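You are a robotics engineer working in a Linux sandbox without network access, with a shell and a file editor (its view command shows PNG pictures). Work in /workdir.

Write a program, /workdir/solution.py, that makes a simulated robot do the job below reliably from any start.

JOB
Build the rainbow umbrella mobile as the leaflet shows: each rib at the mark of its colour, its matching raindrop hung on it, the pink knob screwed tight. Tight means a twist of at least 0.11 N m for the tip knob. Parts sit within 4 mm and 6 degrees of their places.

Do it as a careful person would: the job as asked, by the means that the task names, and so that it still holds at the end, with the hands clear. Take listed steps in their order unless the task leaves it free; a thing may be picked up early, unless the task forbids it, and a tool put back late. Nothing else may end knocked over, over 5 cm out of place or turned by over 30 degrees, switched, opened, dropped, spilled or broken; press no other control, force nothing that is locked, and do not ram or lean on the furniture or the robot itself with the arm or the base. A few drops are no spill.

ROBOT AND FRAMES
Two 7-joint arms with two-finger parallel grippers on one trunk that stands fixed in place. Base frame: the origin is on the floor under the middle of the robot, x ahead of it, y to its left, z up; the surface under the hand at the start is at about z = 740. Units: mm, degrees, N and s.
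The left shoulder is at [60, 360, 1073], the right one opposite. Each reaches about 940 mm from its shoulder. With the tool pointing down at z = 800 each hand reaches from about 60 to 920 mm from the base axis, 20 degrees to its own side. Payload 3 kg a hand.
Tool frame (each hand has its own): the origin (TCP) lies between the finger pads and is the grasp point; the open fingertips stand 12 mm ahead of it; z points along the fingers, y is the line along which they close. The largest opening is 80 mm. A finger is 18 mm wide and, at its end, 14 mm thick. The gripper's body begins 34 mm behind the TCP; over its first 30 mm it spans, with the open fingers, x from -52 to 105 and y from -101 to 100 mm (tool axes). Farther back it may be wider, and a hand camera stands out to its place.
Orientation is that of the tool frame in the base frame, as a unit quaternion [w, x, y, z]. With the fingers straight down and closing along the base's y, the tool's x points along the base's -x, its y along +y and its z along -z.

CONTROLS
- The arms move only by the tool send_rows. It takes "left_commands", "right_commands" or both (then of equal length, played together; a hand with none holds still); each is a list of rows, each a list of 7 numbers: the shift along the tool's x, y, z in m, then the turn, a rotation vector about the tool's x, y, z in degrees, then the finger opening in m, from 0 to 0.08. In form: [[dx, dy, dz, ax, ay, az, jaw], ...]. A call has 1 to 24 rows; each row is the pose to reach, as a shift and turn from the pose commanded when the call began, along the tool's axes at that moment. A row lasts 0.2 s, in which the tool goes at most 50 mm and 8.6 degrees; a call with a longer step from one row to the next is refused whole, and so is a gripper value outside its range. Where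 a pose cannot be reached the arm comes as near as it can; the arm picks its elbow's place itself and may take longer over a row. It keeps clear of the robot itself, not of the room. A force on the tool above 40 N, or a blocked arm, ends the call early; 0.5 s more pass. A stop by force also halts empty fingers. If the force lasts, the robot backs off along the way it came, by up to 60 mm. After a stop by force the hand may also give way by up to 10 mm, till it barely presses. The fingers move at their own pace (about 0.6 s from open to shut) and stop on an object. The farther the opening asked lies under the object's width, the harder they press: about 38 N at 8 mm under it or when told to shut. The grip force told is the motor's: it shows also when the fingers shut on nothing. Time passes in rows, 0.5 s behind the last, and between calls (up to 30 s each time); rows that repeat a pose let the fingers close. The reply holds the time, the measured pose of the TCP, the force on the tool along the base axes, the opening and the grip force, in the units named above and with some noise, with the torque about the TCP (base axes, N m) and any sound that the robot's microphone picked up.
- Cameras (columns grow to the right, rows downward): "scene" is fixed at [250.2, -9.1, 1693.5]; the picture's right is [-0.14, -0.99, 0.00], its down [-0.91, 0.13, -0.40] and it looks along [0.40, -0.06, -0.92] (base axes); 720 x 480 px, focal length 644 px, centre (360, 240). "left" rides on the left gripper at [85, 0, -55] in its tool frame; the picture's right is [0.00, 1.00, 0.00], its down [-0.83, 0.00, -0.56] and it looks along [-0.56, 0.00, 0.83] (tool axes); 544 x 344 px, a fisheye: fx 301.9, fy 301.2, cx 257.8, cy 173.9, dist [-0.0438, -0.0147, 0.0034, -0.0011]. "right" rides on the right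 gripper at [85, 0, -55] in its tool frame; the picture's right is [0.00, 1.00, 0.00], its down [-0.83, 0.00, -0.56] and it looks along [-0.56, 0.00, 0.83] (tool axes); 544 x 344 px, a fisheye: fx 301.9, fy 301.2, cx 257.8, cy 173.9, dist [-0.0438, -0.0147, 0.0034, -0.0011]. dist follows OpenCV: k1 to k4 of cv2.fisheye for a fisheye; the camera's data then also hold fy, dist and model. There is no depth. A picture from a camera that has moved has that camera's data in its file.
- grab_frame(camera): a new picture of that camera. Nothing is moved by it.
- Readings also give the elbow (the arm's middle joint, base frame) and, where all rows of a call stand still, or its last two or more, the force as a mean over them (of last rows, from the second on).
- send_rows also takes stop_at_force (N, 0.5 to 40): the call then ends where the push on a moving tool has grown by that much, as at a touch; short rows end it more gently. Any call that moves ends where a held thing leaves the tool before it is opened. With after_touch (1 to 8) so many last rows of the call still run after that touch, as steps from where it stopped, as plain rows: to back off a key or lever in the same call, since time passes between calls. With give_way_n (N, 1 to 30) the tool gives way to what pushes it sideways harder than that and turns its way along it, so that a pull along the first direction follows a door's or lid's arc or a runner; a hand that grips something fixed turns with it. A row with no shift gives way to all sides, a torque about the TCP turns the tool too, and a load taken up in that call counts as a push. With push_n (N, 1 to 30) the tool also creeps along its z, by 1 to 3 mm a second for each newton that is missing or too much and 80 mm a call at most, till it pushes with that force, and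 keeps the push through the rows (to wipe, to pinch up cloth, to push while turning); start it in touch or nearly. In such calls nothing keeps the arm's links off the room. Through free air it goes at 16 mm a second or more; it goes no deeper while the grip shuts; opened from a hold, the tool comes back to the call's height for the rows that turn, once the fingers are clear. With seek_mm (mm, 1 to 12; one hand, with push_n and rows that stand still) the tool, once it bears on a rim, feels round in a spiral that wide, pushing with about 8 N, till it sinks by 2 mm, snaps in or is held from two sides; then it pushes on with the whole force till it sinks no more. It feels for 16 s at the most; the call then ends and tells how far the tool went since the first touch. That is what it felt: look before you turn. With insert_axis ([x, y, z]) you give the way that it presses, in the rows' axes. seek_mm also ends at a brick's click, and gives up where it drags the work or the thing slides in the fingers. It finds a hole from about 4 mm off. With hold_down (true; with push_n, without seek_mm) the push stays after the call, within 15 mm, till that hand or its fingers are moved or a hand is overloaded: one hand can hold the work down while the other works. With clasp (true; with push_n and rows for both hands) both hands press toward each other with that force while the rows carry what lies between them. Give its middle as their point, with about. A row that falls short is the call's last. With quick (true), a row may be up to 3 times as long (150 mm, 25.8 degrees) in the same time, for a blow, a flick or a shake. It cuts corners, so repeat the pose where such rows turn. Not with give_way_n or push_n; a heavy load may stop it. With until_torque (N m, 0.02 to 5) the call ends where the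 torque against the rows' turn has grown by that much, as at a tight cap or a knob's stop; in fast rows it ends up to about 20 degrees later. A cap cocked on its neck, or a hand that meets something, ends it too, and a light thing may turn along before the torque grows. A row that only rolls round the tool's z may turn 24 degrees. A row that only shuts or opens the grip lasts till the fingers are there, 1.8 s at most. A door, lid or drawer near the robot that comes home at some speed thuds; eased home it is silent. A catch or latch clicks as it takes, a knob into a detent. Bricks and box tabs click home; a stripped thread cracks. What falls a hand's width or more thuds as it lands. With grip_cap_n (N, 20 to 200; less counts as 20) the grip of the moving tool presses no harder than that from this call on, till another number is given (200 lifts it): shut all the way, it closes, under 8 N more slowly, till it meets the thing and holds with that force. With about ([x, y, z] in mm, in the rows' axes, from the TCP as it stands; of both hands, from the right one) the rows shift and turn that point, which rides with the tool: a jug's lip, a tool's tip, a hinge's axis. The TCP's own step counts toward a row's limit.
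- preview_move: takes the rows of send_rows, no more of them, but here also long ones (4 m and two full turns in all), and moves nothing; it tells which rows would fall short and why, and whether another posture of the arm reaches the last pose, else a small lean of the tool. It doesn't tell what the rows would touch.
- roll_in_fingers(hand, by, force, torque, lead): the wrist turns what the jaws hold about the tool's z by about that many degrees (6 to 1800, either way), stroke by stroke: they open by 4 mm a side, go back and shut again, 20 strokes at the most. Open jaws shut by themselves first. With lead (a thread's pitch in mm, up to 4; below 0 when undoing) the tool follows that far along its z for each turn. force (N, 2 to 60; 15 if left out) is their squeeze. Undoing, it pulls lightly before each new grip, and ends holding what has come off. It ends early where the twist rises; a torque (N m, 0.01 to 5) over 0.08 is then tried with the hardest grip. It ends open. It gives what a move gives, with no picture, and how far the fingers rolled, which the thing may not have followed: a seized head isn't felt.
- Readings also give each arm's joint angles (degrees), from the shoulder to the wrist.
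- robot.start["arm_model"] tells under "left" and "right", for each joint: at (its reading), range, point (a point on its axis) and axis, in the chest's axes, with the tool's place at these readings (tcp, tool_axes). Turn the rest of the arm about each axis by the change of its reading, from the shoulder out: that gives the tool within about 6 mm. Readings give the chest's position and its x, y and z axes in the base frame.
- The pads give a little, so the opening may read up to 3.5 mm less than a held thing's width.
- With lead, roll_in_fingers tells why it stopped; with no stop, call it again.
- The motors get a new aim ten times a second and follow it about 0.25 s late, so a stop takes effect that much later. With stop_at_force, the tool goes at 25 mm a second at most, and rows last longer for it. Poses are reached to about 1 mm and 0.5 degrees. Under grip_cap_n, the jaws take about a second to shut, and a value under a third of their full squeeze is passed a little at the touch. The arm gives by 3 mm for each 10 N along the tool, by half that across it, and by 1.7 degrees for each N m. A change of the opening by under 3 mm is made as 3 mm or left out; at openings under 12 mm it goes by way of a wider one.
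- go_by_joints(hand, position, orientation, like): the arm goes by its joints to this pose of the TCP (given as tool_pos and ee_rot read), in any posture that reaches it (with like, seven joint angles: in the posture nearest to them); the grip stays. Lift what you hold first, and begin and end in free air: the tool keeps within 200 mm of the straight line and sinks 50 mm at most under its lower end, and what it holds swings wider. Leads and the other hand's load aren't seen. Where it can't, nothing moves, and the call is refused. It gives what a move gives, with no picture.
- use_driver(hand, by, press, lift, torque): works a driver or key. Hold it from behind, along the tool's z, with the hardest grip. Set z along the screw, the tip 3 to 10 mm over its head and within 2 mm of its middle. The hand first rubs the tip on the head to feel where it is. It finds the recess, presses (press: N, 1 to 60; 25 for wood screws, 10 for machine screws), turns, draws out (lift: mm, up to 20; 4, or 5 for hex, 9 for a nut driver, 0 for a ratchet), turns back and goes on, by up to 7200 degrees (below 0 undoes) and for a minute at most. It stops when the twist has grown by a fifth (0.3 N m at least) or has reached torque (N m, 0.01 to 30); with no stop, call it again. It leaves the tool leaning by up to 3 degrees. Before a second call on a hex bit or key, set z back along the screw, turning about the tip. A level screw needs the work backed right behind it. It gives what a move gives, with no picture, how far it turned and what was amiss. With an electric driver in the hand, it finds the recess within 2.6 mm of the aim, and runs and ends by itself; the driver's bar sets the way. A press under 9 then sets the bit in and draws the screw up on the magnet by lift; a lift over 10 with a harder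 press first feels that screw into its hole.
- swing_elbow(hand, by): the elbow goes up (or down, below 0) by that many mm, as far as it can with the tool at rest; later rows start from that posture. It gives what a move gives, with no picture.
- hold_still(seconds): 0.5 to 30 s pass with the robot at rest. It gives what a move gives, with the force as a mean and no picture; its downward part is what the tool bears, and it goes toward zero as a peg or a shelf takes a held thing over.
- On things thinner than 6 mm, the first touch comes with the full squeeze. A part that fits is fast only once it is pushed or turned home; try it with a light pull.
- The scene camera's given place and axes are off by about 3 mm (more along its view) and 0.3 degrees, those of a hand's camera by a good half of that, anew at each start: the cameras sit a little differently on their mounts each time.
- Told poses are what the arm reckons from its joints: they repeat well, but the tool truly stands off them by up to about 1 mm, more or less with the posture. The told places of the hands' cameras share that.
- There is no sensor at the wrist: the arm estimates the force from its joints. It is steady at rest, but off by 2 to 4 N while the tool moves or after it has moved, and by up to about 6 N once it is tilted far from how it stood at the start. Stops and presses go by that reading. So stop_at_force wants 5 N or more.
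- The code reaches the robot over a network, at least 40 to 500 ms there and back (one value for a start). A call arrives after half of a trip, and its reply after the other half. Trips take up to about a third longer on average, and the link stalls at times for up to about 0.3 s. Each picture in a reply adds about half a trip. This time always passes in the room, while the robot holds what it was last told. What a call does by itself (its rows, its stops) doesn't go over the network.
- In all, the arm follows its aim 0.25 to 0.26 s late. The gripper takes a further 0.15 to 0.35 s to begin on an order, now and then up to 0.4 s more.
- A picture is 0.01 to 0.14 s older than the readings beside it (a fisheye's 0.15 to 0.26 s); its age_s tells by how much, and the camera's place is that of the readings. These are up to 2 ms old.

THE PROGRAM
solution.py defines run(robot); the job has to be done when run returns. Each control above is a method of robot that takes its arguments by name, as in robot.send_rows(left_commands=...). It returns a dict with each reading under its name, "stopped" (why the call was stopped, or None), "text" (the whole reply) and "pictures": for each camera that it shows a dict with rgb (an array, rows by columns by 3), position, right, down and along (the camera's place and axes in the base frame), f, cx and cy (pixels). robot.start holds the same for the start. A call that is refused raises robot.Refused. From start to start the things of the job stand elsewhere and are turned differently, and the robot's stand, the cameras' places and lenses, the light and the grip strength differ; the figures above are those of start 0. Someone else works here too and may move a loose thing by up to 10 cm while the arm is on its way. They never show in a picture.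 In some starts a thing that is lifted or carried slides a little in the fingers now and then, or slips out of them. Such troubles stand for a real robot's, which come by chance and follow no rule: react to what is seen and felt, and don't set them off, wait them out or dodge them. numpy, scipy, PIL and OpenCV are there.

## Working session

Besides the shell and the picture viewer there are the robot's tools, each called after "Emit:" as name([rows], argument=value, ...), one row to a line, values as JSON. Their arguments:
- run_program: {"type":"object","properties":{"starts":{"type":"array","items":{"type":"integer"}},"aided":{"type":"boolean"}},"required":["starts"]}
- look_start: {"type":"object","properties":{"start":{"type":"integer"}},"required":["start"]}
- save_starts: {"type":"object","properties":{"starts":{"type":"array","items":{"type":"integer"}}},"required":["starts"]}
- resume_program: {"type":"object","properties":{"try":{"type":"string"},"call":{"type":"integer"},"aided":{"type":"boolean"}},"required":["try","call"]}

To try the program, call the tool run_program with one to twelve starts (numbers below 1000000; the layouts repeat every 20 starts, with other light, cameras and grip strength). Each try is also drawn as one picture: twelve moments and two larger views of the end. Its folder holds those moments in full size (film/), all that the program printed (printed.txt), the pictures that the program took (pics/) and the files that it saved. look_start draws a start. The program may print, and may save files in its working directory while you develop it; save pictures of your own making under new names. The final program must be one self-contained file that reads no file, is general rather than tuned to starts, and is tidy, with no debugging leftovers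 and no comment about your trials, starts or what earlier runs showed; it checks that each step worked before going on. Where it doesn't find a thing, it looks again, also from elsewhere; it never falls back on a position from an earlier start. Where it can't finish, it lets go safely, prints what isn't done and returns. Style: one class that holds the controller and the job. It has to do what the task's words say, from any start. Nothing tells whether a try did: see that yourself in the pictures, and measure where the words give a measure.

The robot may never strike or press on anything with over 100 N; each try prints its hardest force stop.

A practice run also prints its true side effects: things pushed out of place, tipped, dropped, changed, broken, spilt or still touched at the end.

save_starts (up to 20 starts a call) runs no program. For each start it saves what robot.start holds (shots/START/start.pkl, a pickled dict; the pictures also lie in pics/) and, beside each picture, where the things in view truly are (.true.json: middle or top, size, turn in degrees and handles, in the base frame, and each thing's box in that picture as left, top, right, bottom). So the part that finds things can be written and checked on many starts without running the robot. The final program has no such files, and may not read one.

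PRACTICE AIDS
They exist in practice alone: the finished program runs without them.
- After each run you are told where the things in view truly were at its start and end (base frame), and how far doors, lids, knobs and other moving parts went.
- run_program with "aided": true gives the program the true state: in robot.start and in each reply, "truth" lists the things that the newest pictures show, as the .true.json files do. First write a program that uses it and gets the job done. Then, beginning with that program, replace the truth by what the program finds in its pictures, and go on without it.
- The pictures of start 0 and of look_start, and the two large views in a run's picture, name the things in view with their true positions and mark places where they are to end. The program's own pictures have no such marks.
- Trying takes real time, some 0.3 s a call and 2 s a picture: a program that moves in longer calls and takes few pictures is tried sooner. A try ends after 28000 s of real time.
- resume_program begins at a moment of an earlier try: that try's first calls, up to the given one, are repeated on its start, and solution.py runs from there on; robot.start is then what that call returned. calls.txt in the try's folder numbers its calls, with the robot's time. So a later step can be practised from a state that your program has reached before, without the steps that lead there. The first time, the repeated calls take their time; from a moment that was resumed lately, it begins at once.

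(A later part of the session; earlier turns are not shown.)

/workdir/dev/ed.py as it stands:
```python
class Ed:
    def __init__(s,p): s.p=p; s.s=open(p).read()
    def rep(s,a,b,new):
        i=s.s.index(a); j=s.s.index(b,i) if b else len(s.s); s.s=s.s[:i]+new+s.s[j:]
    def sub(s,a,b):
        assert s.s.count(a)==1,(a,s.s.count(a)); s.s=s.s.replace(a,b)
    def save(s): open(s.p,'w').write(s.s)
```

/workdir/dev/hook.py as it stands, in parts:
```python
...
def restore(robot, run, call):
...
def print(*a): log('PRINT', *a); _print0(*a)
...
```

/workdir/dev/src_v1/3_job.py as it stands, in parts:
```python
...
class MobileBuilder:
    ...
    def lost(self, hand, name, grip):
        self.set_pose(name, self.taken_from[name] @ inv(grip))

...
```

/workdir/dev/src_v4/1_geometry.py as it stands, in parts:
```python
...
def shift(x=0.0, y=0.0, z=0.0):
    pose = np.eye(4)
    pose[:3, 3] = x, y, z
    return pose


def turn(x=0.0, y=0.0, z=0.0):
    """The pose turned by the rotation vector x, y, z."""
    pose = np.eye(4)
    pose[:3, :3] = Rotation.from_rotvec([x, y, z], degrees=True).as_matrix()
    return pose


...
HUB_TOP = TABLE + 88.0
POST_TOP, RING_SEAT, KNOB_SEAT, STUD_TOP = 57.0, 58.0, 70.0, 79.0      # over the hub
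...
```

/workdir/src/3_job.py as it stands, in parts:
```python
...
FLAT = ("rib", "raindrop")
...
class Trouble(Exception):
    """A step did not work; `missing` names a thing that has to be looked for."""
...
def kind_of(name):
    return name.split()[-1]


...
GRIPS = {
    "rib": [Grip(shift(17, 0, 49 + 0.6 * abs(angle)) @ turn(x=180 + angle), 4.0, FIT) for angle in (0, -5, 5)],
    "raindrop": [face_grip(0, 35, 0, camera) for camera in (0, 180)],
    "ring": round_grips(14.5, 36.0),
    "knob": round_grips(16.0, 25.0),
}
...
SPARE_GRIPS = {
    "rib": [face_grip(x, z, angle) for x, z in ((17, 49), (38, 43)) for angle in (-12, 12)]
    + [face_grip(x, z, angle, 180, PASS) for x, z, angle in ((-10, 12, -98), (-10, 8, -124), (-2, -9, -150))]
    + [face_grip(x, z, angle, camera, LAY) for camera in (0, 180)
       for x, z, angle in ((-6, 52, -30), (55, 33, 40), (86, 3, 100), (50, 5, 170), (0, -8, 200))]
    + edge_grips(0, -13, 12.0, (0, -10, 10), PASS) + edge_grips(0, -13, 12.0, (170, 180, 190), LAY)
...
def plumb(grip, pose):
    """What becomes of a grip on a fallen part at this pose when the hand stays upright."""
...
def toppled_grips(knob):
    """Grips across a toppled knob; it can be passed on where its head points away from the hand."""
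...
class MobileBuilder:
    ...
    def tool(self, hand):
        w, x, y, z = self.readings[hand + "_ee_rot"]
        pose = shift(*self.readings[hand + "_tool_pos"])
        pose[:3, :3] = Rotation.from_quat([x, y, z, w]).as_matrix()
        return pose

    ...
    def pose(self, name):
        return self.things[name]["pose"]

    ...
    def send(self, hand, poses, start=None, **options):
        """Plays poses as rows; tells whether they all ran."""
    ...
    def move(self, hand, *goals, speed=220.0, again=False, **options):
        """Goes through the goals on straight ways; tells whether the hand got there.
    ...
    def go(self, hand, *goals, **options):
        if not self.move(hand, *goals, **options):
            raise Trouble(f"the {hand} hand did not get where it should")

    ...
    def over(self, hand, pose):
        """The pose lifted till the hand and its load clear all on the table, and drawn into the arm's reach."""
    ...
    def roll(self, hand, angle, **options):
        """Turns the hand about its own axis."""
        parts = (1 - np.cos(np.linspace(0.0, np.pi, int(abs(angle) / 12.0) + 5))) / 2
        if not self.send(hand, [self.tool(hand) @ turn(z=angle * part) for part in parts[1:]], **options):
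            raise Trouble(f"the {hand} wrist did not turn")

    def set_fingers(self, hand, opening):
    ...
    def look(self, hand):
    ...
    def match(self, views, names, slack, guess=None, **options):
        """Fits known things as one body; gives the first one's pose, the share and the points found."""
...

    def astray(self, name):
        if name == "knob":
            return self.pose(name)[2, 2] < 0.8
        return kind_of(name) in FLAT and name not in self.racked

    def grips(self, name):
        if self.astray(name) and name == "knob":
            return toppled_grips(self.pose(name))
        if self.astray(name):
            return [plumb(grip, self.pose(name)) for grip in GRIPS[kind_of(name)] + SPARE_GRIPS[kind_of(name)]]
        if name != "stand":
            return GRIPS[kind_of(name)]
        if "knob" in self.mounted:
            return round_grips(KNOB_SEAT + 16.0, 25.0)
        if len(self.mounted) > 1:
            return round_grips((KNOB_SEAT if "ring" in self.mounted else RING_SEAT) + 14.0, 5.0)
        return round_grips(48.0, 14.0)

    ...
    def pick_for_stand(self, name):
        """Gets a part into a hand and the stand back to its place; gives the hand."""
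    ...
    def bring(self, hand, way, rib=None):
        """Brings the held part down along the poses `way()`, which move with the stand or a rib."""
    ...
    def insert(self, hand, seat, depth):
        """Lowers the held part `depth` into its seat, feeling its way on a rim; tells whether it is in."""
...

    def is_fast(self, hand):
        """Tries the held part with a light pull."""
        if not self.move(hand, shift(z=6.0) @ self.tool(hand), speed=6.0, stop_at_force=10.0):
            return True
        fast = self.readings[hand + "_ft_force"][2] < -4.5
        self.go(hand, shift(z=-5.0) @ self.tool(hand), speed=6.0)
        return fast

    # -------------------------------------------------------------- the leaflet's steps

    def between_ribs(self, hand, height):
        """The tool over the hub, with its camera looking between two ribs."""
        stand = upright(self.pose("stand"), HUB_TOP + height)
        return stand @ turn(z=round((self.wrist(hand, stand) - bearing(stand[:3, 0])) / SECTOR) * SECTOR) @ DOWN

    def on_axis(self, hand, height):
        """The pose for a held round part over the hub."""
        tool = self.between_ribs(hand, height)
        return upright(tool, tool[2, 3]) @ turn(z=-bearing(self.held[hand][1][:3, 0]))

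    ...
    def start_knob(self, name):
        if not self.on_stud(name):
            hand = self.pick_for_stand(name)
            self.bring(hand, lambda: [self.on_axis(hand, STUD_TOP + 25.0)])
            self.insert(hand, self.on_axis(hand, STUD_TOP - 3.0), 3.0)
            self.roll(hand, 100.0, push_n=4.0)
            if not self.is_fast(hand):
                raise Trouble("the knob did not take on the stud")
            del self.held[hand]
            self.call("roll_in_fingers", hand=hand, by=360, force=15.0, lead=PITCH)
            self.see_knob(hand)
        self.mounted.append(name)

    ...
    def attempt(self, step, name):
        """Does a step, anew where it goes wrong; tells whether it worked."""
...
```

Emit:
resume_program(try="053_start700", call=229)

```text
start 700: the program ran to its end; ended at 718 s after 102 calls; force stops 6, the hardest at 48 N; side effects: mobile knob on the floor; picture: runs/055_start700/film.png
truly, at the start (base frame, mm): mobile stand middle [576.0, -27.0, 824.0], turned 145.0 degrees; umbrella rib middle [495.0, 183.0, 779.0], turned 90.0 degrees; raindrop pendant middle [600.0, -287.0, 784.0], turned -90.0 degrees; umbrella rib middle [600.0, 183.0, 779.0], turned 90.0 degrees; raindrop pendant middle [664.0, -287.0, 784.0], turned -90.0 degrees; umbrella rib middle [705.0, 183.0, 779.0], turned 90.0 degrees; raindrop pendant middle [504.0, -223.0, 784.0], turned -90.0 degrees; umbrella rib middle [565.0, 183.0, 779.0], turned 90.0 degrees; raindrop pendant middle [568.0, -223.0, 784.0], turned -90.0 degrees; umbrella rib middle [670.0, 183.0, 779.0], turned 90.0 degrees; raindrop pendant middle [632.0, -223.0, 784.0], turned -90.0 degrees; umbrella rib middle [530.0, 183.0, 779.0], turned 90.0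 degrees; raindrop pendant middle [696.0, -223.0, 784.0], turned -90.0 degrees; umbrella rib middle [635.0, 183.0, 779.0], turned 90.0 degrees; raindrop pendant middle [536.0, -287.0, 784.0], turned -90.0 degrees; crown ring middle [430.0, -223.0, 746.0], turned -35.0 degrees
truly, at the end (base frame, mm): mobile stand middle [614.0, -386.0, 834.0], turned 45.0 degrees; umbrella rib middle [553.0, -372.0, 860.0], turned 162.0 degrees; raindrop pendant middle [649.0, -320.0, 760.0], turned -170.0 degrees; umbrella rib middle [561.0, -425.0, 851.0], turned -148.0 degrees; raindrop pendant middle [666.0, -288.0, 784.0], turned -90.0 degrees; umbrella rib middle [606.0, -451.0, 848.0], turned -96.0 degrees; raindrop pendant middle [503.0, -239.0, 779.0], turned -89.0 degrees; umbrella rib middle [657.0, -434.0, 853.0], turned -44.0 degrees; raindrop pendant middle [567.0, -211.0, 771.0], turned 94.0 degrees; umbrella rib middle [675.0, -384.0, 863.0], turned 7.0 degrees; raindrop pendant middle [632.0, -223.0, 784.0], turned -90.0 degrees; umbrella rib middle [646.0, -338.0, 870.0], turned 58.0 degrees; raindrop pendant middle [696.0, -223.0, 784.0], turned -90.0 degrees; umbrella rib middle [591.0, -333.0, 869.0], turned 110.0 degrees; raindrop pendant middle [534.0, -304.0, 779.0], turned -87.0 degrees; crown ring middle [611.0, -399.0, 902.0], turned 3.0 degrees
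knob: the knob had to be laid out
knob: the knob did not take on the stud
knob: the right hand did not get where it should
knob: the right hand did not get where it should
knob: the right hand did not get where it should
knob: the right hand did not get where it should
knob: the right hand did not get where it should
knob: the right hand did not get where it should
```

Emit:
resume_program(try="053_start703", call=816)

```text
start 703: the program ran to its end; ended at 1832 s after 61 calls; force stops 0; side effects: none; picture: runs/056_start703/film.png
truly, at the start (base frame, mm): mobile stand middle [729.0, -33.0, 824.0], turned 63.0 degrees; umbrella rib middle [545.0, 183.0, 779.0], turned 90.0 degrees; raindrop pendant middle [650.0, -287.0, 784.0], turned -90.0 degrees; umbrella rib middle [650.0, 183.0, 779.0], turned 90.0 degrees; raindrop pendant middle [714.0, -287.0, 784.0], turned -90.0 degrees; umbrella rib middle [755.0, 183.0, 779.0], turned 90.0 degrees; raindrop pendant middle [554.0, -223.0, 784.0], turned -90.0 degrees; umbrella rib middle [615.0, 183.0, 779.0], turned 90.0 degrees; raindrop pendant middle [618.0, -223.0, 784.0], turned -90.0 degrees; umbrella rib middle [720.0, 183.0, 779.0], turned 90.0 degrees; raindrop pendant middle [682.0, -223.0, 784.0], turned -90.0 degrees; umbrella rib middle [580.0, 183.0, 779.0], turned 90.0 degrees; raindrop pendant middle [746.0, -223.0, 784.0], turned -90.0 degrees; umbrella rib middle [685.0, 183.0, 779.0], turned 90.0 degrees; raindrop pendant middle [586.0, -287.0, 784.0], turned -90.0 degrees; crown ring middle [520.0, 54.0, 746.0], turned -22.0 degrees
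truly, at the end (base frame, mm): mobile stand middle [568.0, -37.0, 824.0], turned -15.0 degrees; umbrella rib middle [557.0, 24.0, 850.0], turned 100.0 degrees; raindrop pendant middle [549.0, 65.0, 821.0], turned -170.0 degrees; umbrella rib middle [513.0, -8.0, 850.0], turned 152.0 degrees; raindrop pendant middle [476.0, 11.0, 821.0], turned -117.0 degrees; umbrella rib middle [511.0, -62.0, 850.0], turned -157.0 degrees; raindrop pendant middle [473.0, -78.0, 821.0], turned -67.0 degrees; umbrella rib middle [552.0, -97.0, 850.0], turned -105.0 degrees; raindrop pendant middle [541.0, -138.0, 821.0], turned -15.0 degrees; umbrella rib middle [605.0, -87.0, 849.0], turned -53.0 degrees; raindrop pendant middle [629.0, -120.0, 821.0], turned -145.0 degrees; umbrella rib middle [630.0, -40.0, 850.0], turned -3.0 degrees; raindrop pendant middle [672.0, -42.0, 821.0], turned -92.0 degrees; umbrella rib middle [609.0, 9.0, 849.0], turned 48.0 degrees; raindrop pendant middle [636.0, 39.0, 821.0], turned 139.0 degrees; crown ring middle [568.0, -38.0, 892.0], turned -6.0 degrees
```

```bash
cd /workdir; n=$(grep -n "did not take" runs/055_start700/log.txt | cut -d: -f1); dev/LL 055_start700 $((n-50)) $((n+12)) 190 XXX
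```

```text
 fit68 knob 7 x1 v4 d [-12.33 -12.88 -16.12 45.23 -24.79 -0.09] share 0.24 n 65 at [856.8 26.4 769.8 -97.2 74.6 7.9]
 fit69 knob 7 x1 v4 d [ -0.55 -14.72 -20.4 72.72 53.79 -1.83] share 0.34 n 78 at [ 859.8 17.6 780. 91.8 -12. -106.8]
 fit70 knob 7 x1 v4 d [ 17.06 -1.04 14.39 38.69 -19.56 -0.47] share 0.22 n 54 at [860.9 -55. 735.5 -40.3 79.5 -1.8]
 fit71 knob 7 x1 v4 d [ 0.09 -6.59 -5.21 -16.83 7.32 0.52] share 0.15 n 33 at [ 852.1 -60.6 766.6 -179.4 22.7 163.4]
 fit72 knob 7 x1 v4 d [-11.58 -9.56 -20.47 -55.96 -34.55 -14. ] share 0.00 n 0 at [854. -83.4 769.8 69.3 64.1 -48.3]
 fit73 knob 7 x1 v4 d [ 8.45 1.68 -0.82 12.81 -13.46 -2.95] share 0.22 n 50 at [ 852.1 -64.4 758.6 -114. 42.9 -163.5]
 fit74 knob 7 x1 v4 d [ 2.28 4.42 3.72 -5.88 5.86 -0.2 ] share 0.17 n 34 at [859.7 -62.3 751.9 -58.2 74.2 175.9]
 fit75 knob 7 x1 v4 d [ 17.77 3. -21.51 11.2 16.38 -3.05] share 0.07 n 14 at [ 873.1 -82.7 771.8 -58.6 13.4 -168.2]
 fit76 knob 7 x1 v4 d [ 3.93 -2.76 -1.16 -0.89 18.47 -0.69] share 0.12 n 25 at [ 872.2 -51.2 751.2 1.7 61.5 -179.3]
 fit77 knob 7 x1 v4 d [ 6.89 -6.93 4.12 -8.05 -14.34 -1.64] share 0.13 n 28 at [869.2 -47.1 755.1 0.9 44.4 172.4]
 fit78 knob 7 x1 v4 d [11.79 0.51 2.9 -7.41 25.27 0.69] share 0.14 n 37 at [865.2 -46. 742.7 61.6 54.7 174. ]
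 fit79 knob 7 x1 v4 d [-5.49 -5.08 3.61 3.78 23.51 2.08] share 0.16 n 39 at [ 854.9 -52.6 761.7 57.2 6.6 -177.1]
 fit80 knob 7 x1 v4 d [-1.82 -3.39 1.09 4.48 7.21 0.3 ] share 0.20 n 46 at [ 852.6 -47.9 756.4 118. 72.8 -177.4]
 fit81 knob 7 x1 v4 d [ -5.58 -9.46 2.95 -22.16 1.93 0.75] share 0.11 n 23 at [852.3 -59.6 762.3 119.6 28. 157.6]
 fit82 knob 7 x1 v4 d [ 0. 0. 0. -0. 0. 0.] share 0.00 n 0 at [ 550.8 -33.3 903.7 -113.3 0. -0.1]
#42 send l 17 p [656.3 185.5 960.3] F [ 1.1 -1.1 1.1] w 39.1 t 587.2 
#43 send l 15 f8 p [656.7 185.2 887.9] F [ 2.2 -0.9 2.5] w 39.1 t 591.0 
#44 send l 14 f8 p [656.6 184.9 825.1] F [ 3.4 -0.5 2.9] w 39.1 t 594.6 
#45 picture left
 fit83 knob 7 x1 v1 d [ 0.05 -0.06 -0.66 -0.08 -0.06 0. ] share 0.98 n 82 at [651.9 192.5 776.4 120. 56.6 179.9]
#46 send l 12 f8 p [656.5 185.6 776.4] F [ 2.5 -0.3 2.2] w 39.1 t 598.3 
#47 send l 2 p [656.6 185.5 776.4] F [ 2.6 -0.3 2.3] w 24.8 t 599.9 
#48 send l 7 p [655.6 185.3 960. ] F [ 3.6 -1.2 1.9] w 24.8 t 602.1 
#49 send l 14 p [ 550.1 -35.2 1040.2] F [ 6.7 -1.3 -1.7] w 24.8 t 605.8 
#50 go_b l 0 p [ 550. -35.6 1039.8] F [ 3.8 -1.6 -0.6] w 24.8 t 607.6 
#51 send r 6 p [ 620.3 -355.8 1009.9] F [-0.5 0.5 -0.9] w 46.8 t 609.6 
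#52 send r 10 p [ 549.6 -90.1 1065.3] F [-0.9 -0.8 -0.1] w 38.8 t 612.5 
#53 picture right
 fit84 knob 7 x1 v1 d [-0.57 -2.51 0.03 0.07 -0.25 0.07] share 0.95 n 53 at [ 547.7 -31. 1032.9 -89.2 61.5 0.8]
#54 send r 13 f8 p [ 550.3 -44.7 1040.6] F [-0.8 -0.9 0.1] w 38.8 t 616.4 
#55 send r 2 p [ 550.3 -44.9 1040.5] F [-0.7 -1.6 -0.7] w 25.1 t 618.0 
#56 send l 2 p [ 550.2 -35.2 1040. ] F [ 4.5 -0.4 0.7] w 38.8 t 619.7 
#57 send l 7 p [ 549.9 18. 1068.4] F [ 5.5 -0.1 1.1] w 38.8 t 621.9 
#58 send l 21 p [ 489.3 340.2 1059.1] F [ 3.9 -1.7 2.2] w 38.8 t 627.0 
#59 send l 6 p [ 340.2 340.4 1130.9] F [ 3.8 -1. 1.7] w 38.8 t 629.0 
#60 send r 21 p [550.1 -33.4 960.3] F [ 0.6 0.4 -1.1] w 25.1 t 634.1 
#61 picture right
 fit85 stand None x9 v1 d [-0.09 0.14 0.61 -0.12 0.02 -0.03] share 0.76 n 591 at [ 550.8 -33.1 828.6 -113.3 0. -0.1]
 fit86 stand None x1 v1 d [ 0.62 0.29 -0.02 -0. 0. -0.09] share 0.54 n 21 at [ 550.8 -33.8 828.6 -113.4 0. -0.1]
 fit87 knob 7 x1 v1 d [ 0.96 0.08 0.02 -0.01 -0.66 0. ] share 0.65 n 37 at [550.1 -34.4 960.3 -87.7 0.7 179.7]
#62 send r 3 p [551. -32.9 946.9] F [ 0.5 -0.4 0.7] w 25.1 t 636.1 
#63 picture right
 fit88 stand None x9 v1 d [-0.06 0.09 0.72 -0.12 0.03 -0.02] share 0.75 n 552 at [ 550.9 -33.1 828.7 -113.3 0. -0.1]
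 fit89 stand None x1 v1 d [ 0.56 0.08 -0.01 -0. 0. 0.03] share 0.42 n 14 at [ 550.8 -33.6 828.7 -113.3 0. -0.1]
 fit90 knob 7 x1 v1 d [ 0.75 0.32 0.02 -0. 0.13 -0. ] share 0.62 n 36 at [ 550.7 -33.7 946.9 -87.7 -0.2 -179.6]
#64 send r 6 f8 p [551.1 -33.1 928. ] F [ 0.5 -0.4 0.3] w 25.1 t 638.9 
#65 send r 11 f7 p [550.6 -33.4 919.8] F [ 0.2 -1.1 6.2] w 25.1 t 642.0 
#66 send r 12 {'push_n': 4.0} p [551.4 -34. 919.6] F [ 2.4 -1.9 3.5] w 25.1 t 645.2 
#67 send r 7 f10 p [550.8 -32.6 920.9] F [ 0.3 0. -3.3] w 25.1 t 647.4 
#68 send r 7 p [550.9 -32.6 919.5] F [2.5 1.3 0.9] w 25.1 t 649.7 
PRINT knob: the knob did not take on the stud
#69 send r 6 p [550.8 -33.1 945.9] F [-2.3 -0.1 -4.7] w 25.1 t 651.8 
#70 send r 4 p [550.4 -32.5 960.3] F [ 1.5 -0.1 -5.3] w 25.1 t 653.4 
#71 send r 14 p [ 544.5 -379.5 964. ] F [4.5 3.5 0.1] w 25.7 t 657.1 
#72 send r 15 f8 p [ 540.8 -378.6 907.3] F [0.9 0. 2.4] w 24.8 t 660.7 STOP the force on the tool changed by as much as was asked; the
#73 send r 17 f8 p [ 541.2 -378.1 907.5] F [0.7 0.5 1.5] w 24.8 t 662.0 STOP the force on the tool changed by as much as was asked; the 
#74 send r 2 p [ 541.2 -378.1 907.4] F [ 1.7 0.7 -0.1] w 38.8 t 663.6 
 text: heard: thud
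#75 send r 4 p [ 541.1 -378.5 959.6] F [ 0.2 0.6 -2.1] w 38.8 t 665.4 
 text: heard: thud, thud
#76 send r 6 p [ 542.9 -377.6 904.2] F [-1.8 -0.1 5.2] w 38.8 t 666.9 STOP the force on the tool passed its limit at 40 N (the reading
PRINT knob: the right hand did not get where it should
#77 send r 2 p [ 542.7 -377.4 905.1] F [-1.3 0.4 4.2] w 46.5 t 669.7 
```

```bash
cd /workdir; n=$(grep -n "not to be seen" runs/054_start716/log.txt | head -1 | cut -d: -f1); head -$n runs/054_start716/log.txt | grep -v "^#\|text" | awk '/share/{if ($(NF-10)>0) print; next} {print}' | grep -v "share 0.[0-2]" | cut -c1-170 | tail -30
```

```text
===== put_ring ring
   fit1 ring 8 x1 v4 d [-6.96 -1.76  0.01  1.71  0.36 -0.  ] share 0.59 n 44 at [ 585.  -477.8  740.     0.     0.4    1.7]
   fit4 ring 8 x1 v4 d [-4.25  4.46  0.31 -5.89 -0.41  0.03] share 0.30 n 49 at [647.7 258.5 740.3   0.   -0.4  -5.9]
   fit5 ring 8 x1 v4 d [-1.73 12.54 -0.98  1.6  -0.25 -0.01] share 1.00 n 26 at [ 560.3 -403.5  739.    -0.    -0.2    1.6]
   fit7 ring 8 x1 v4 d [-10.45  -7.39  -0.89  -7.24  -1.98   0.18] share 0.35 n 57 at [591.5 258.6 739.1   0.3  -2.   -7.2]
   fit19 ring 8 x1 v4 d [ 4.23 -5.55 -3.37  8.08 -6.58  0.  ] share 0.62 n 192 at [ 606.2 -156.4  883.5   86.6   -6.6    8.1]
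   fit20 ring 8 x1 v4 d [-0.45  2.56 -3.37  8.06 -6.6   0.  ] share 0.62 n 192 at [ 606.2 -156.4  883.5   86.6   -6.6    8.1]
   fit27 ring 8 x1 v1 d [ 0.49  0.37  0.04  0.   -0.    0.  ] share 0.46 n 37 at [ 605.8 -155.9  883.7   86.6   -6.6    8.1]
   fit31 ring 8 x1 v1 d [ 1.97  0.3   0.   -0.    0.    0.  ] share 0.41 n 34 at [610.  262.3 740.    0.    0.   -0. ]
   fit34 ring 8 x1 v1 d [-0.4   9.32  0.01 -0.   -0.    0.  ] share 0.71 n 10 at [749.6  39.3 740.    0.   -0.   -0. ]
   fit35 ring 8 x1 v1 d [ 5.83  7.06  0.02 -0.    0.    0.  ] share 0.35 n 29 at [659.8 261.1 740.    0.    0.   -0. ]
PRINT ring: the ring is not to be seen
```

```bash
cd /workdir; cat > /tmp/e.py <<'EOF'
import sys; sys.path.insert(0,'dev')
from ed import Ed
e=Ed('src/3_job.py')
e.rep('    def is_fast(self, hand):','    # -------------------------------------------------------------- the leaflet','''    def comes_off(self, hand):
        """Lifts the held knob a little and looks whether the stand stays behind."""
        before = self.tool(hand)
        self.move(hand, shift(z=10.0) @ before, speed=10.0)
        view, lift = self.look(hand), self.tool(hand)[2, 3] - before[2, 3]
        self.move(hand, shift(z=-9.0) @ self.tool(hand), speed=10.0, stop_at_force=12.0)
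        stayed, lifted = (self.match([view], self.mounted, [1, 1, 0.5, 0.5, 0.5, 2], shift(z=z) @ self.pose("stand"))[1]
                          for z in (0.0, lift))
        return stayed > max(lifted, 0.4)

''')
e.sub('''            if not self.is_fast(hand):
''','''            if self.comes_off(hand):
''')
e.sub('''        if not self.send(hand, [self.tool(hand) @ turn(z=angle * part) for part in parts[1:]], **options):
            raise Trouble(f"the {hand} wrist did not turn")
''','''        self.send(hand, [self.tool(hand) @ turn(z=angle * part) for part in parts[1:]], **options)
''')
e.rep('    def astray(self, name):','        if name != "stand":\n            return GRIPS','''    def astray(self, name):
        if name == "knob":
            return self.pose(name)[2, 2] < 0.8
        if name == "ring":
            return self.pose(name)[2, 3] > HUB_TOP
        return kind_of(name) in FLAT and name not in self.racked

    def grips(self, name):
        if self.astray(name) and name == "knob":
            return toppled_grips(self.pose(name))
        if self.astray(name) and kind_of(name) in FLAT:
            return [plumb(grip, self.pose(name)) for grip in GRIPS[kind_of(name)] + SPARE_GRIPS[kind_of(name)]]
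''')
e.save()
EOF
python3 /tmp/e.py; awk 'length>120 {print FILENAME": "FNR": "length}' src/*.py
cat > dev/x15.py <<'EOF'

def experiment(robot):
    t = robot.start['clock']
    if abs(t - 890.4) < 3:
        b = restore(robot, '053_start716', 420); b.held.clear(); b.lost.add('ring'); b.troubled = True
        b.attempt(b.put_ring, 'ring')
        if 'ring' in b.mounted:
            h = b.pick_for_stand('knob'); b.bring(h, lambda: [b.on_axis(h, STUD_TOP + 25.0)])
            for k in range(2):
                b.insert(h, b.on_axis(h, STUD_TOP - 3.0), 3.0)
                print('unturned: comes off', b.comes_off(h))
            b.go(h, b.over(h, b.tool(h)))
            b.attempt(b.start_knob, 'knob')
    else:
        b = restore(robot, '053_start700', 229); b.lost.add('knob'); b.troubled = True
        b.attempt(b.start_knob, 'knob') and b.attempt(b.tighten_knob, 'knob')
    b.attempt(b.leave, 'hands')
EOF
dev/mk.sh dev/x15.py
```

```text
(no output)
```

Emit:
resume_program(try="053_start700", call=229)

```text
start 700: the program ran to its end; ended at 902 s after 113 calls; force stops 0; side effects: none; picture: runs/057_start700/film.png
truly, at the start (base frame, mm): mobile stand middle [576.0, -27.0, 824.0], turned 145.0 degrees; umbrella rib middle [495.0, 183.0, 779.0], turned 90.0 degrees; raindrop pendant middle [600.0, -287.0, 784.0], turned -90.0 degrees; umbrella rib middle [600.0, 183.0, 779.0], turned 90.0 degrees; raindrop pendant middle [664.0, -287.0, 784.0], turned -90.0 degrees; umbrella rib middle [705.0, 183.0, 779.0], turned 90.0 degrees; raindrop pendant middle [504.0, -223.0, 784.0], turned -90.0 degrees; umbrella rib middle [565.0, 183.0, 779.0], turned 90.0 degrees; raindrop pendant middle [568.0, -223.0, 784.0], turned -90.0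 degrees; umbrella rib middle [670.0, 183.0, 779.0], turned 90.0 degrees; raindrop pendant middle [632.0, -223.0, 784.0], turned -90.0 degrees; umbrella rib middle [530.0, 183.0, 779.0], turned 90.0 degrees; raindrop pendant middle [696.0, -223.0, 784.0], turned -90.0 degrees; umbrella rib middle [635.0, 183.0, 779.0], turned 90.0 degrees; raindrop pendant middle [536.0, -287.0, 784.0], turned -90.0 degrees; crown ring middle [430.0, -223.0, 746.0], turned -35.0 degrees
truly, at the end (base frame, mm): mobile stand middle [548.0, -37.0, 824.0], turned 61.0 degrees; umbrella rib middle [486.0, -33.0, 849.0], turned 176.0 degrees; raindrop pendant middle [600.0, -287.0, 784.0], turned -90.0 degrees; umbrella rib middle [506.0, -83.0, 850.0], turned -132.0 degrees; raindrop pendant middle [664.0, -287.0, 784.0], turned -90.0 degrees; umbrella rib middle [558.0, -98.0, 850.0], turned -81.0 degrees; raindrop pendant middle [504.0, -223.0, 784.0], turned -90.0 degrees; umbrella rib middle [602.0, -68.0, 850.0], turned -30.0 degrees; raindrop pendant middle [568.0, -223.0, 784.0], turned -90.0 degrees; umbrella rib middle [606.0, -14.0, 850.0], turned 23.0 degrees; raindrop pendant middle [632.0, -223.0, 784.0], turned -90.0 degrees; umbrella rib middle [567.0, 22.0, 850.0], turned 74.0 degrees; raindrop pendant middle [696.0, -223.0, 784.0], turned -90.0 degrees; umbrella rib middle [513.0, 14.0, 850.0], turned 125.0 degrees; raindrop pendant middle [536.0, -287.0, 784.0], turned -90.0 degrees; crown ring middle [548.0, -38.0, 892.0], turned -17.0 degrees
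knob: the knob had to be laid out
```

Emit:
resume_program(try="053_start716", call=420)

```text
start 716: the program ran to its end; ended at 1075 s after 84 calls; force stops 0; side effects: none; picture: runs/058_start716/film.png
truly, at the start (base frame, mm): mobile stand middle [754.0, -96.0, 824.0], turned -39.0 degrees; umbrella rib middle [545.0, 83.0, 779.0], turned 90.0 degrees; raindrop pendant middle [650.0, -387.0, 784.0], turned -90.0 degrees; umbrella rib middle [650.0, 83.0, 779.0], turned 90.0 degrees; raindrop pendant middle [714.0, -387.0, 784.0], turned -90.0 degrees; umbrella rib middle [755.0, 83.0, 779.0], turned 90.0 degrees; raindrop pendant middle [554.0, -323.0, 784.0], turned -90.0 degrees; umbrella rib middle [615.0, 83.0, 779.0], turned 90.0 degrees; raindrop pendant middle [618.0, -323.0, 784.0], turned -90.0 degrees; umbrella rib middle [720.0, 83.0, 779.0], turned 90.0 degrees; raindrop pendant middle [682.0, -323.0, 784.0], turned -90.0 degrees; umbrella rib middle [580.0, 83.0, 779.0], turned 90.0 degrees; raindrop pendant middle [746.0, -323.0, 784.0], turned -90.0 degrees; umbrella rib middle [685.0, 83.0, 779.0], turned 90.0 degrees; raindrop pendant middle [586.0, -387.0, 784.0], turned -90.0 degrees; crown ring middle [484.0, 7.0, 746.0], turned 149.0 degrees
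truly, at the end (base frame, mm): mobile stand middle [591.0, -138.0, 824.0], turned -29.0 degrees; umbrella rib middle [594.0, -76.0, 849.0], turned 87.0 degrees; raindrop pendant middle [650.0, -387.0, 784.0], turned -90.0 degrees; umbrella rib middle [545.0, -96.0, 849.0], turned 138.0 degrees; raindrop pendant middle [714.0, -387.0, 784.0], turned -90.0 degrees; umbrella rib middle [529.0, -149.0, 849.0], turned -170.0 degrees; raindrop pendant middle [554.0, -323.0, 784.0], turned -90.0 degrees; umbrella rib middle [561.0, -193.0, 849.0], turned -119.0 degrees; raindrop pendant middle [618.0, -323.0, 784.0], turned -90.0 degrees; umbrella rib middle [615.0, -196.0, 849.0], turned -67.0 degrees; raindrop pendant middle [682.0, -323.0, 784.0], turned -90.0 degrees; umbrella rib middle [651.0, -155.0, 849.0], turned -16.0 degrees; raindrop pendant middle [746.0, -323.0, 784.0], turned -90.0 degrees; umbrella rib middle [642.0, -102.0, 849.0], turned 35.0 degrees; raindrop pendant middle [586.0, -387.0, 784.0], turned -90.0 degrees; crown ring middle [591.0, -139.0, 893.0], turned 139.0 degrees
unturned: comes off True
unturned: comes off True
```

```bash
cd /workdir; n=$(grep -n "push_n': 4.0" runs/057_start700/log.txt | cut -d: -f1); dev/LL 057_start700 $((n-2)) $((n+18)) 190 XXX; echo; n=$(grep -n "comes off" runs/058_start716/log.txt | head -1| cut -d: -f1); dev/LL 058_start716 $((n-9)) $((n)) 190 XXX; n=$(grep -n "push_n': 4.0" runs/058_start716/log.txt | cut -d: -f1); dev/LL 058_start716 $((n-2)) $((n+18)) 190 XXX
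```

```text
#66 send r 4 {'push_n': 10.0, 'seek_mm': 4.0, 'insert_axis': [-0.009926282753083718, 0.0012037917440282826, 0.999950008648504]} p [548.7 -34.1 919.9] F [-0.3 -1. 11.5] w 24.5 t 659.2 
 text: the right tool went since the first touch: [-2.3, -0.4, -0.7]
#67 send r 12 {'push_n': 4.0} p [548.8 -34.3 919.6] F [2.3 1.3 2.8] w 24.5 t 662.4 
#68 send r 8 p [548.4 -35.9 924.4] F [ 0. -1.2 -4. ] w 24.5 t 664.8 
#69 picture right
#70 send r 7 f12 p [548.9 -36.1 919.7] F [-0.5 -0.1 3. ] w 24.5 t 667.6 
 fit91 stand None x9 v1 d [1.55 0.26 0.16 0.23 0.31 0.59] share 0.07 n 50 at [ 550.4 -34.7 828.8 -112.7 0.3 0.1]
 fit92 stand None x9 v1 d [-0.45 1.13 0.15 -0.43 0.15 1.46] share 0.09 n 56 at [ 552. -33.2 833.6 -111.9 0.2 -0.6]
#71 roll r 0 {'hand': 'right', 'by': 360, 'force': 15.0, 'lead': 1.2} p [548.9 -36.1 919. ] F [ 0.3 0.8 -0.5] w 38.8 t 695.6 
 text: fingers rolled: 360.0 | strokes: 3
#72 send r 2 p [548.9 -36.1 919. ] F [ 0.3 1. -0.3] w 41.9 t 697.3 
#73 send r 6 p [548.6 -35.6 964.2] F [ 2.1 0.7 -2. ] w 41.9 t 699.4 
#74 send r 11 p [548.7 -36. 963.7] F [ 1.5 -0.3 -2. ] w 41.9 t 702.5 
#75 send r 4 p [551. -32.3 960. ] F [ 0.4 -1. -0.2] w 41.9 t 704.1 
#76 picture right
 fit93 stand None x9 v1 d [ 2.3 -1.28 0.43 -0.02 0.01 9.95] share 0.40 n 315 at [ 548.7 -34.8 828.4 -103.4 0. -0. ]
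 fit94 stand None x9 v1 d [ 0.95 0.9 0.62 -0.12 0.05 1.99] share 0.71 n 554 at [ 548.6 -35.1 828.6 -103. 0.1 -0.1]
 fit95 stand None x9 v1 d [ 4.97 -10.3 0.61 -0.12 0.05 6.98] share 0.72 n 557 at [ 548.6 -35.1 828.6 -103. 0.1 -0.1]
 fit96 stand None x9 v1 d [ 0.91 12.97 0.62 -0.12 0.05 -3.01] share 0.72 n 555 at [ 548.6 -35.2 828.6 -103. 0. -0.1]
 fit97 stand None x9 v1 d [-9.04 -6.88 0.62 -0.12 0.05 6.98] share 0.72 n 556 at [ 548.6 -35.2 828.6 -103. 0.1 -0.1]
 fit98 stand None x1 v1 d [ 0.62 0.09 -0.03 0. 0. -0.03] share 0.70 n 31 at [ 548.6 -35.8 828. -103.1 0. 0. ]

 fit43 knob 7 x1 v1 d [ 0.74 0.29 0.08 0. -1.6 -0. ] share 0.75 n 44 at [ 591.2 -138.2 948.8 -92.8 1.4 -179.9]
#38 send r 7 f8 p [ 590. -137. 928.2] F [ 1.1 0.7 -2.7] w 25.1 t 960.2 
#39 send r 3 p [ 590.9 -136.3 928.1] F [ 0.8 1.3 -1.8] w 25.1 t 961.5 
#40 send r 11 f7 p [ 591. -136.5 920.7] F [0.3 0.9 1.9] w 25.1 t 964.4 
#41 send r 8 p [ 590.7 -136.5 928.5] F [ 1.2 3.2 -2. ] w 25.1 t 966.7 
#42 picture right
#43 send r 7 f12 p [ 590.7 -136.7 920.6] F [0. 2.3 0.4] w 25.1 t 969.1 
 fit44 stand None x9 v1 d [ 0.02 0.51 0.93 -0.09 0.89 -0.26] share 0.72 n 476 at [ 590.2 -136.4 829.6 87. 0.9 -0.1]
 fit45 stand None x9 v1 d [-0.99 0.64 -4.84 0.01 0.37 -0.2 ] share 0.53 n 345 at [ 590. -137.4 831.6 87. 0.4 0. ]
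PRINT unturned: comes off True
#71 send r 3 p [ 590.8 -137.6 928.1] F [ 0.8 2.8 -3.3] w 25.1 t 1021.6 
#72 send r 11 f7 p [ 589.8 -137.9 919.9] F [0.5 2.1 2. ] w 25.1 t 1024.6 
#73 send r 12 {'push_n': 4.0} p [ 589.4 -137. 919.6] F [-2.5 0.9 3.3] w 25.1 t 1027.7 
#74 send r 8 p [ 589.7 -137.8 924.1] F [ 2.1 2.1 -12.4] w 25.1 t 1030.0 
#75 picture right
#76 send r 7 f12 p [ 590.6 -138.1 919.8] F [ 0.1 -1.3 -0.3] w 25.1 t 1032.5 
 fit55 stand None x9 v1 d [-0.64 0.68 4.43 -0.2 0.34 0.33] share 0.81 n 520 at [ 589.3 -137.7 833.2 87.2 0.3 -0.1]
 fit56 stand None x9 v1 d [-0.61 0.91 0.38 -0.33 0.36 0.34] share 0.82 n 526 at [ 589.1 -137.6 833.7 87.2 0.4 -0.3]
#77 roll r 0 {'hand': 'right', 'by': 360, 'force': 15.0, 'lead': 1.2} p [ 591.3 -138.3 918.6] F [ 1.2 2.2 -3.2] w 39.3 t 1060.9 
 text: fingers rolled: 360.0 | strokes: 3
#78 send r 2 p [ 591.3 -138.3 918.7] F [ 1.2 2.2 -3.2] w 42.2 t 1062.5 
#79 send r 6 p [ 591.2 -137.9 963.2] F [ 1. 2.5 -3. ] w 42.2 t 1064.5 
#80 send r 10 p [ 591. -138.1 963.1] F [ 0. 2.6 -2.9] w 42.2 t 1067.2 
#81 send r 5 p [ 589.7 -137.1 959.8] F [ 2.2 1.6 -2.2] w 42.2 t 1068.9 
#82 picture right
 fit57 stand None x9 v1 d [-0.42 -1.13 0.52 0.11 -0.04 0.35] share 0.75 n 556 at [ 591.2 -137.6 828.5 87.2 -0. 0.1]
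 fit58 stand None x1 v1 d [-0.84 0.1 -0.04 -0. -0. -0.07] share 0.95 n 35 at [ 591. -138.4 828.5 87.2 -0. 0.1]
 fit59 knob 7 x1 v1 d [-0.3 0.13 -0.91 -0.03 0.01 0. ] share 0.89 n 68 at [ 591. -138.8 903.7 87.2 -0. 0.1]
===== leave hands
#83 send r 13 p [ 618.9 -455.9 1010.8] F [ 0.9 1.9 -2.4] w 42.2 t 1072.7 
#84 send r 6 p [ 470.2 -454.9 1080.1] F [ 1.5 1. -2. ] w 42.2 t 1074.6 
```

```bash
cd /workdir; cat > /tmp/e.py <<'EOF'
import sys; sys.path.insert(0,'dev')
from ed import Ed
e=Ed('src/3_job.py')
e.rep('    def comes_off(self, hand):','    # -------------------------------------------------------------- the leaflet','''    def comes_off(self, hand):
        """Lifts the held knob a little and looks whether the stand stays behind."""
        before, stand = self.tool(hand), self.pose("stand")
        self.move(hand, shift(z=12.0) @ before, speed=10.0)
        view, lift = self.look(hand), self.tool(hand)[2, 3] - before[2, 3]
        self.move(hand, shift(z=-11.0) @ self.tool(hand), speed=10.0, stop_at_force=12.0)
        matches = [self.match([view], self.mounted, [1, 1, 1, 0.5, 0.5, 2], shift(z=z) @ stand) for z in (0.0, lift)]
        pose, share, _ = max(matches, key=lambda match: match[2])
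        return share > 0.4 and pose[2, 3] - stand[2, 3] < lift / 2

''')
e.save()
EOF
python3 /tmp/e.py; awk 'length>120 {print FILENAME": "FNR": "length}' src/*.py; dev/mk.sh; python3 -m pyflakes solution.py 2>/dev/null | head
```

```text
(no output)
```

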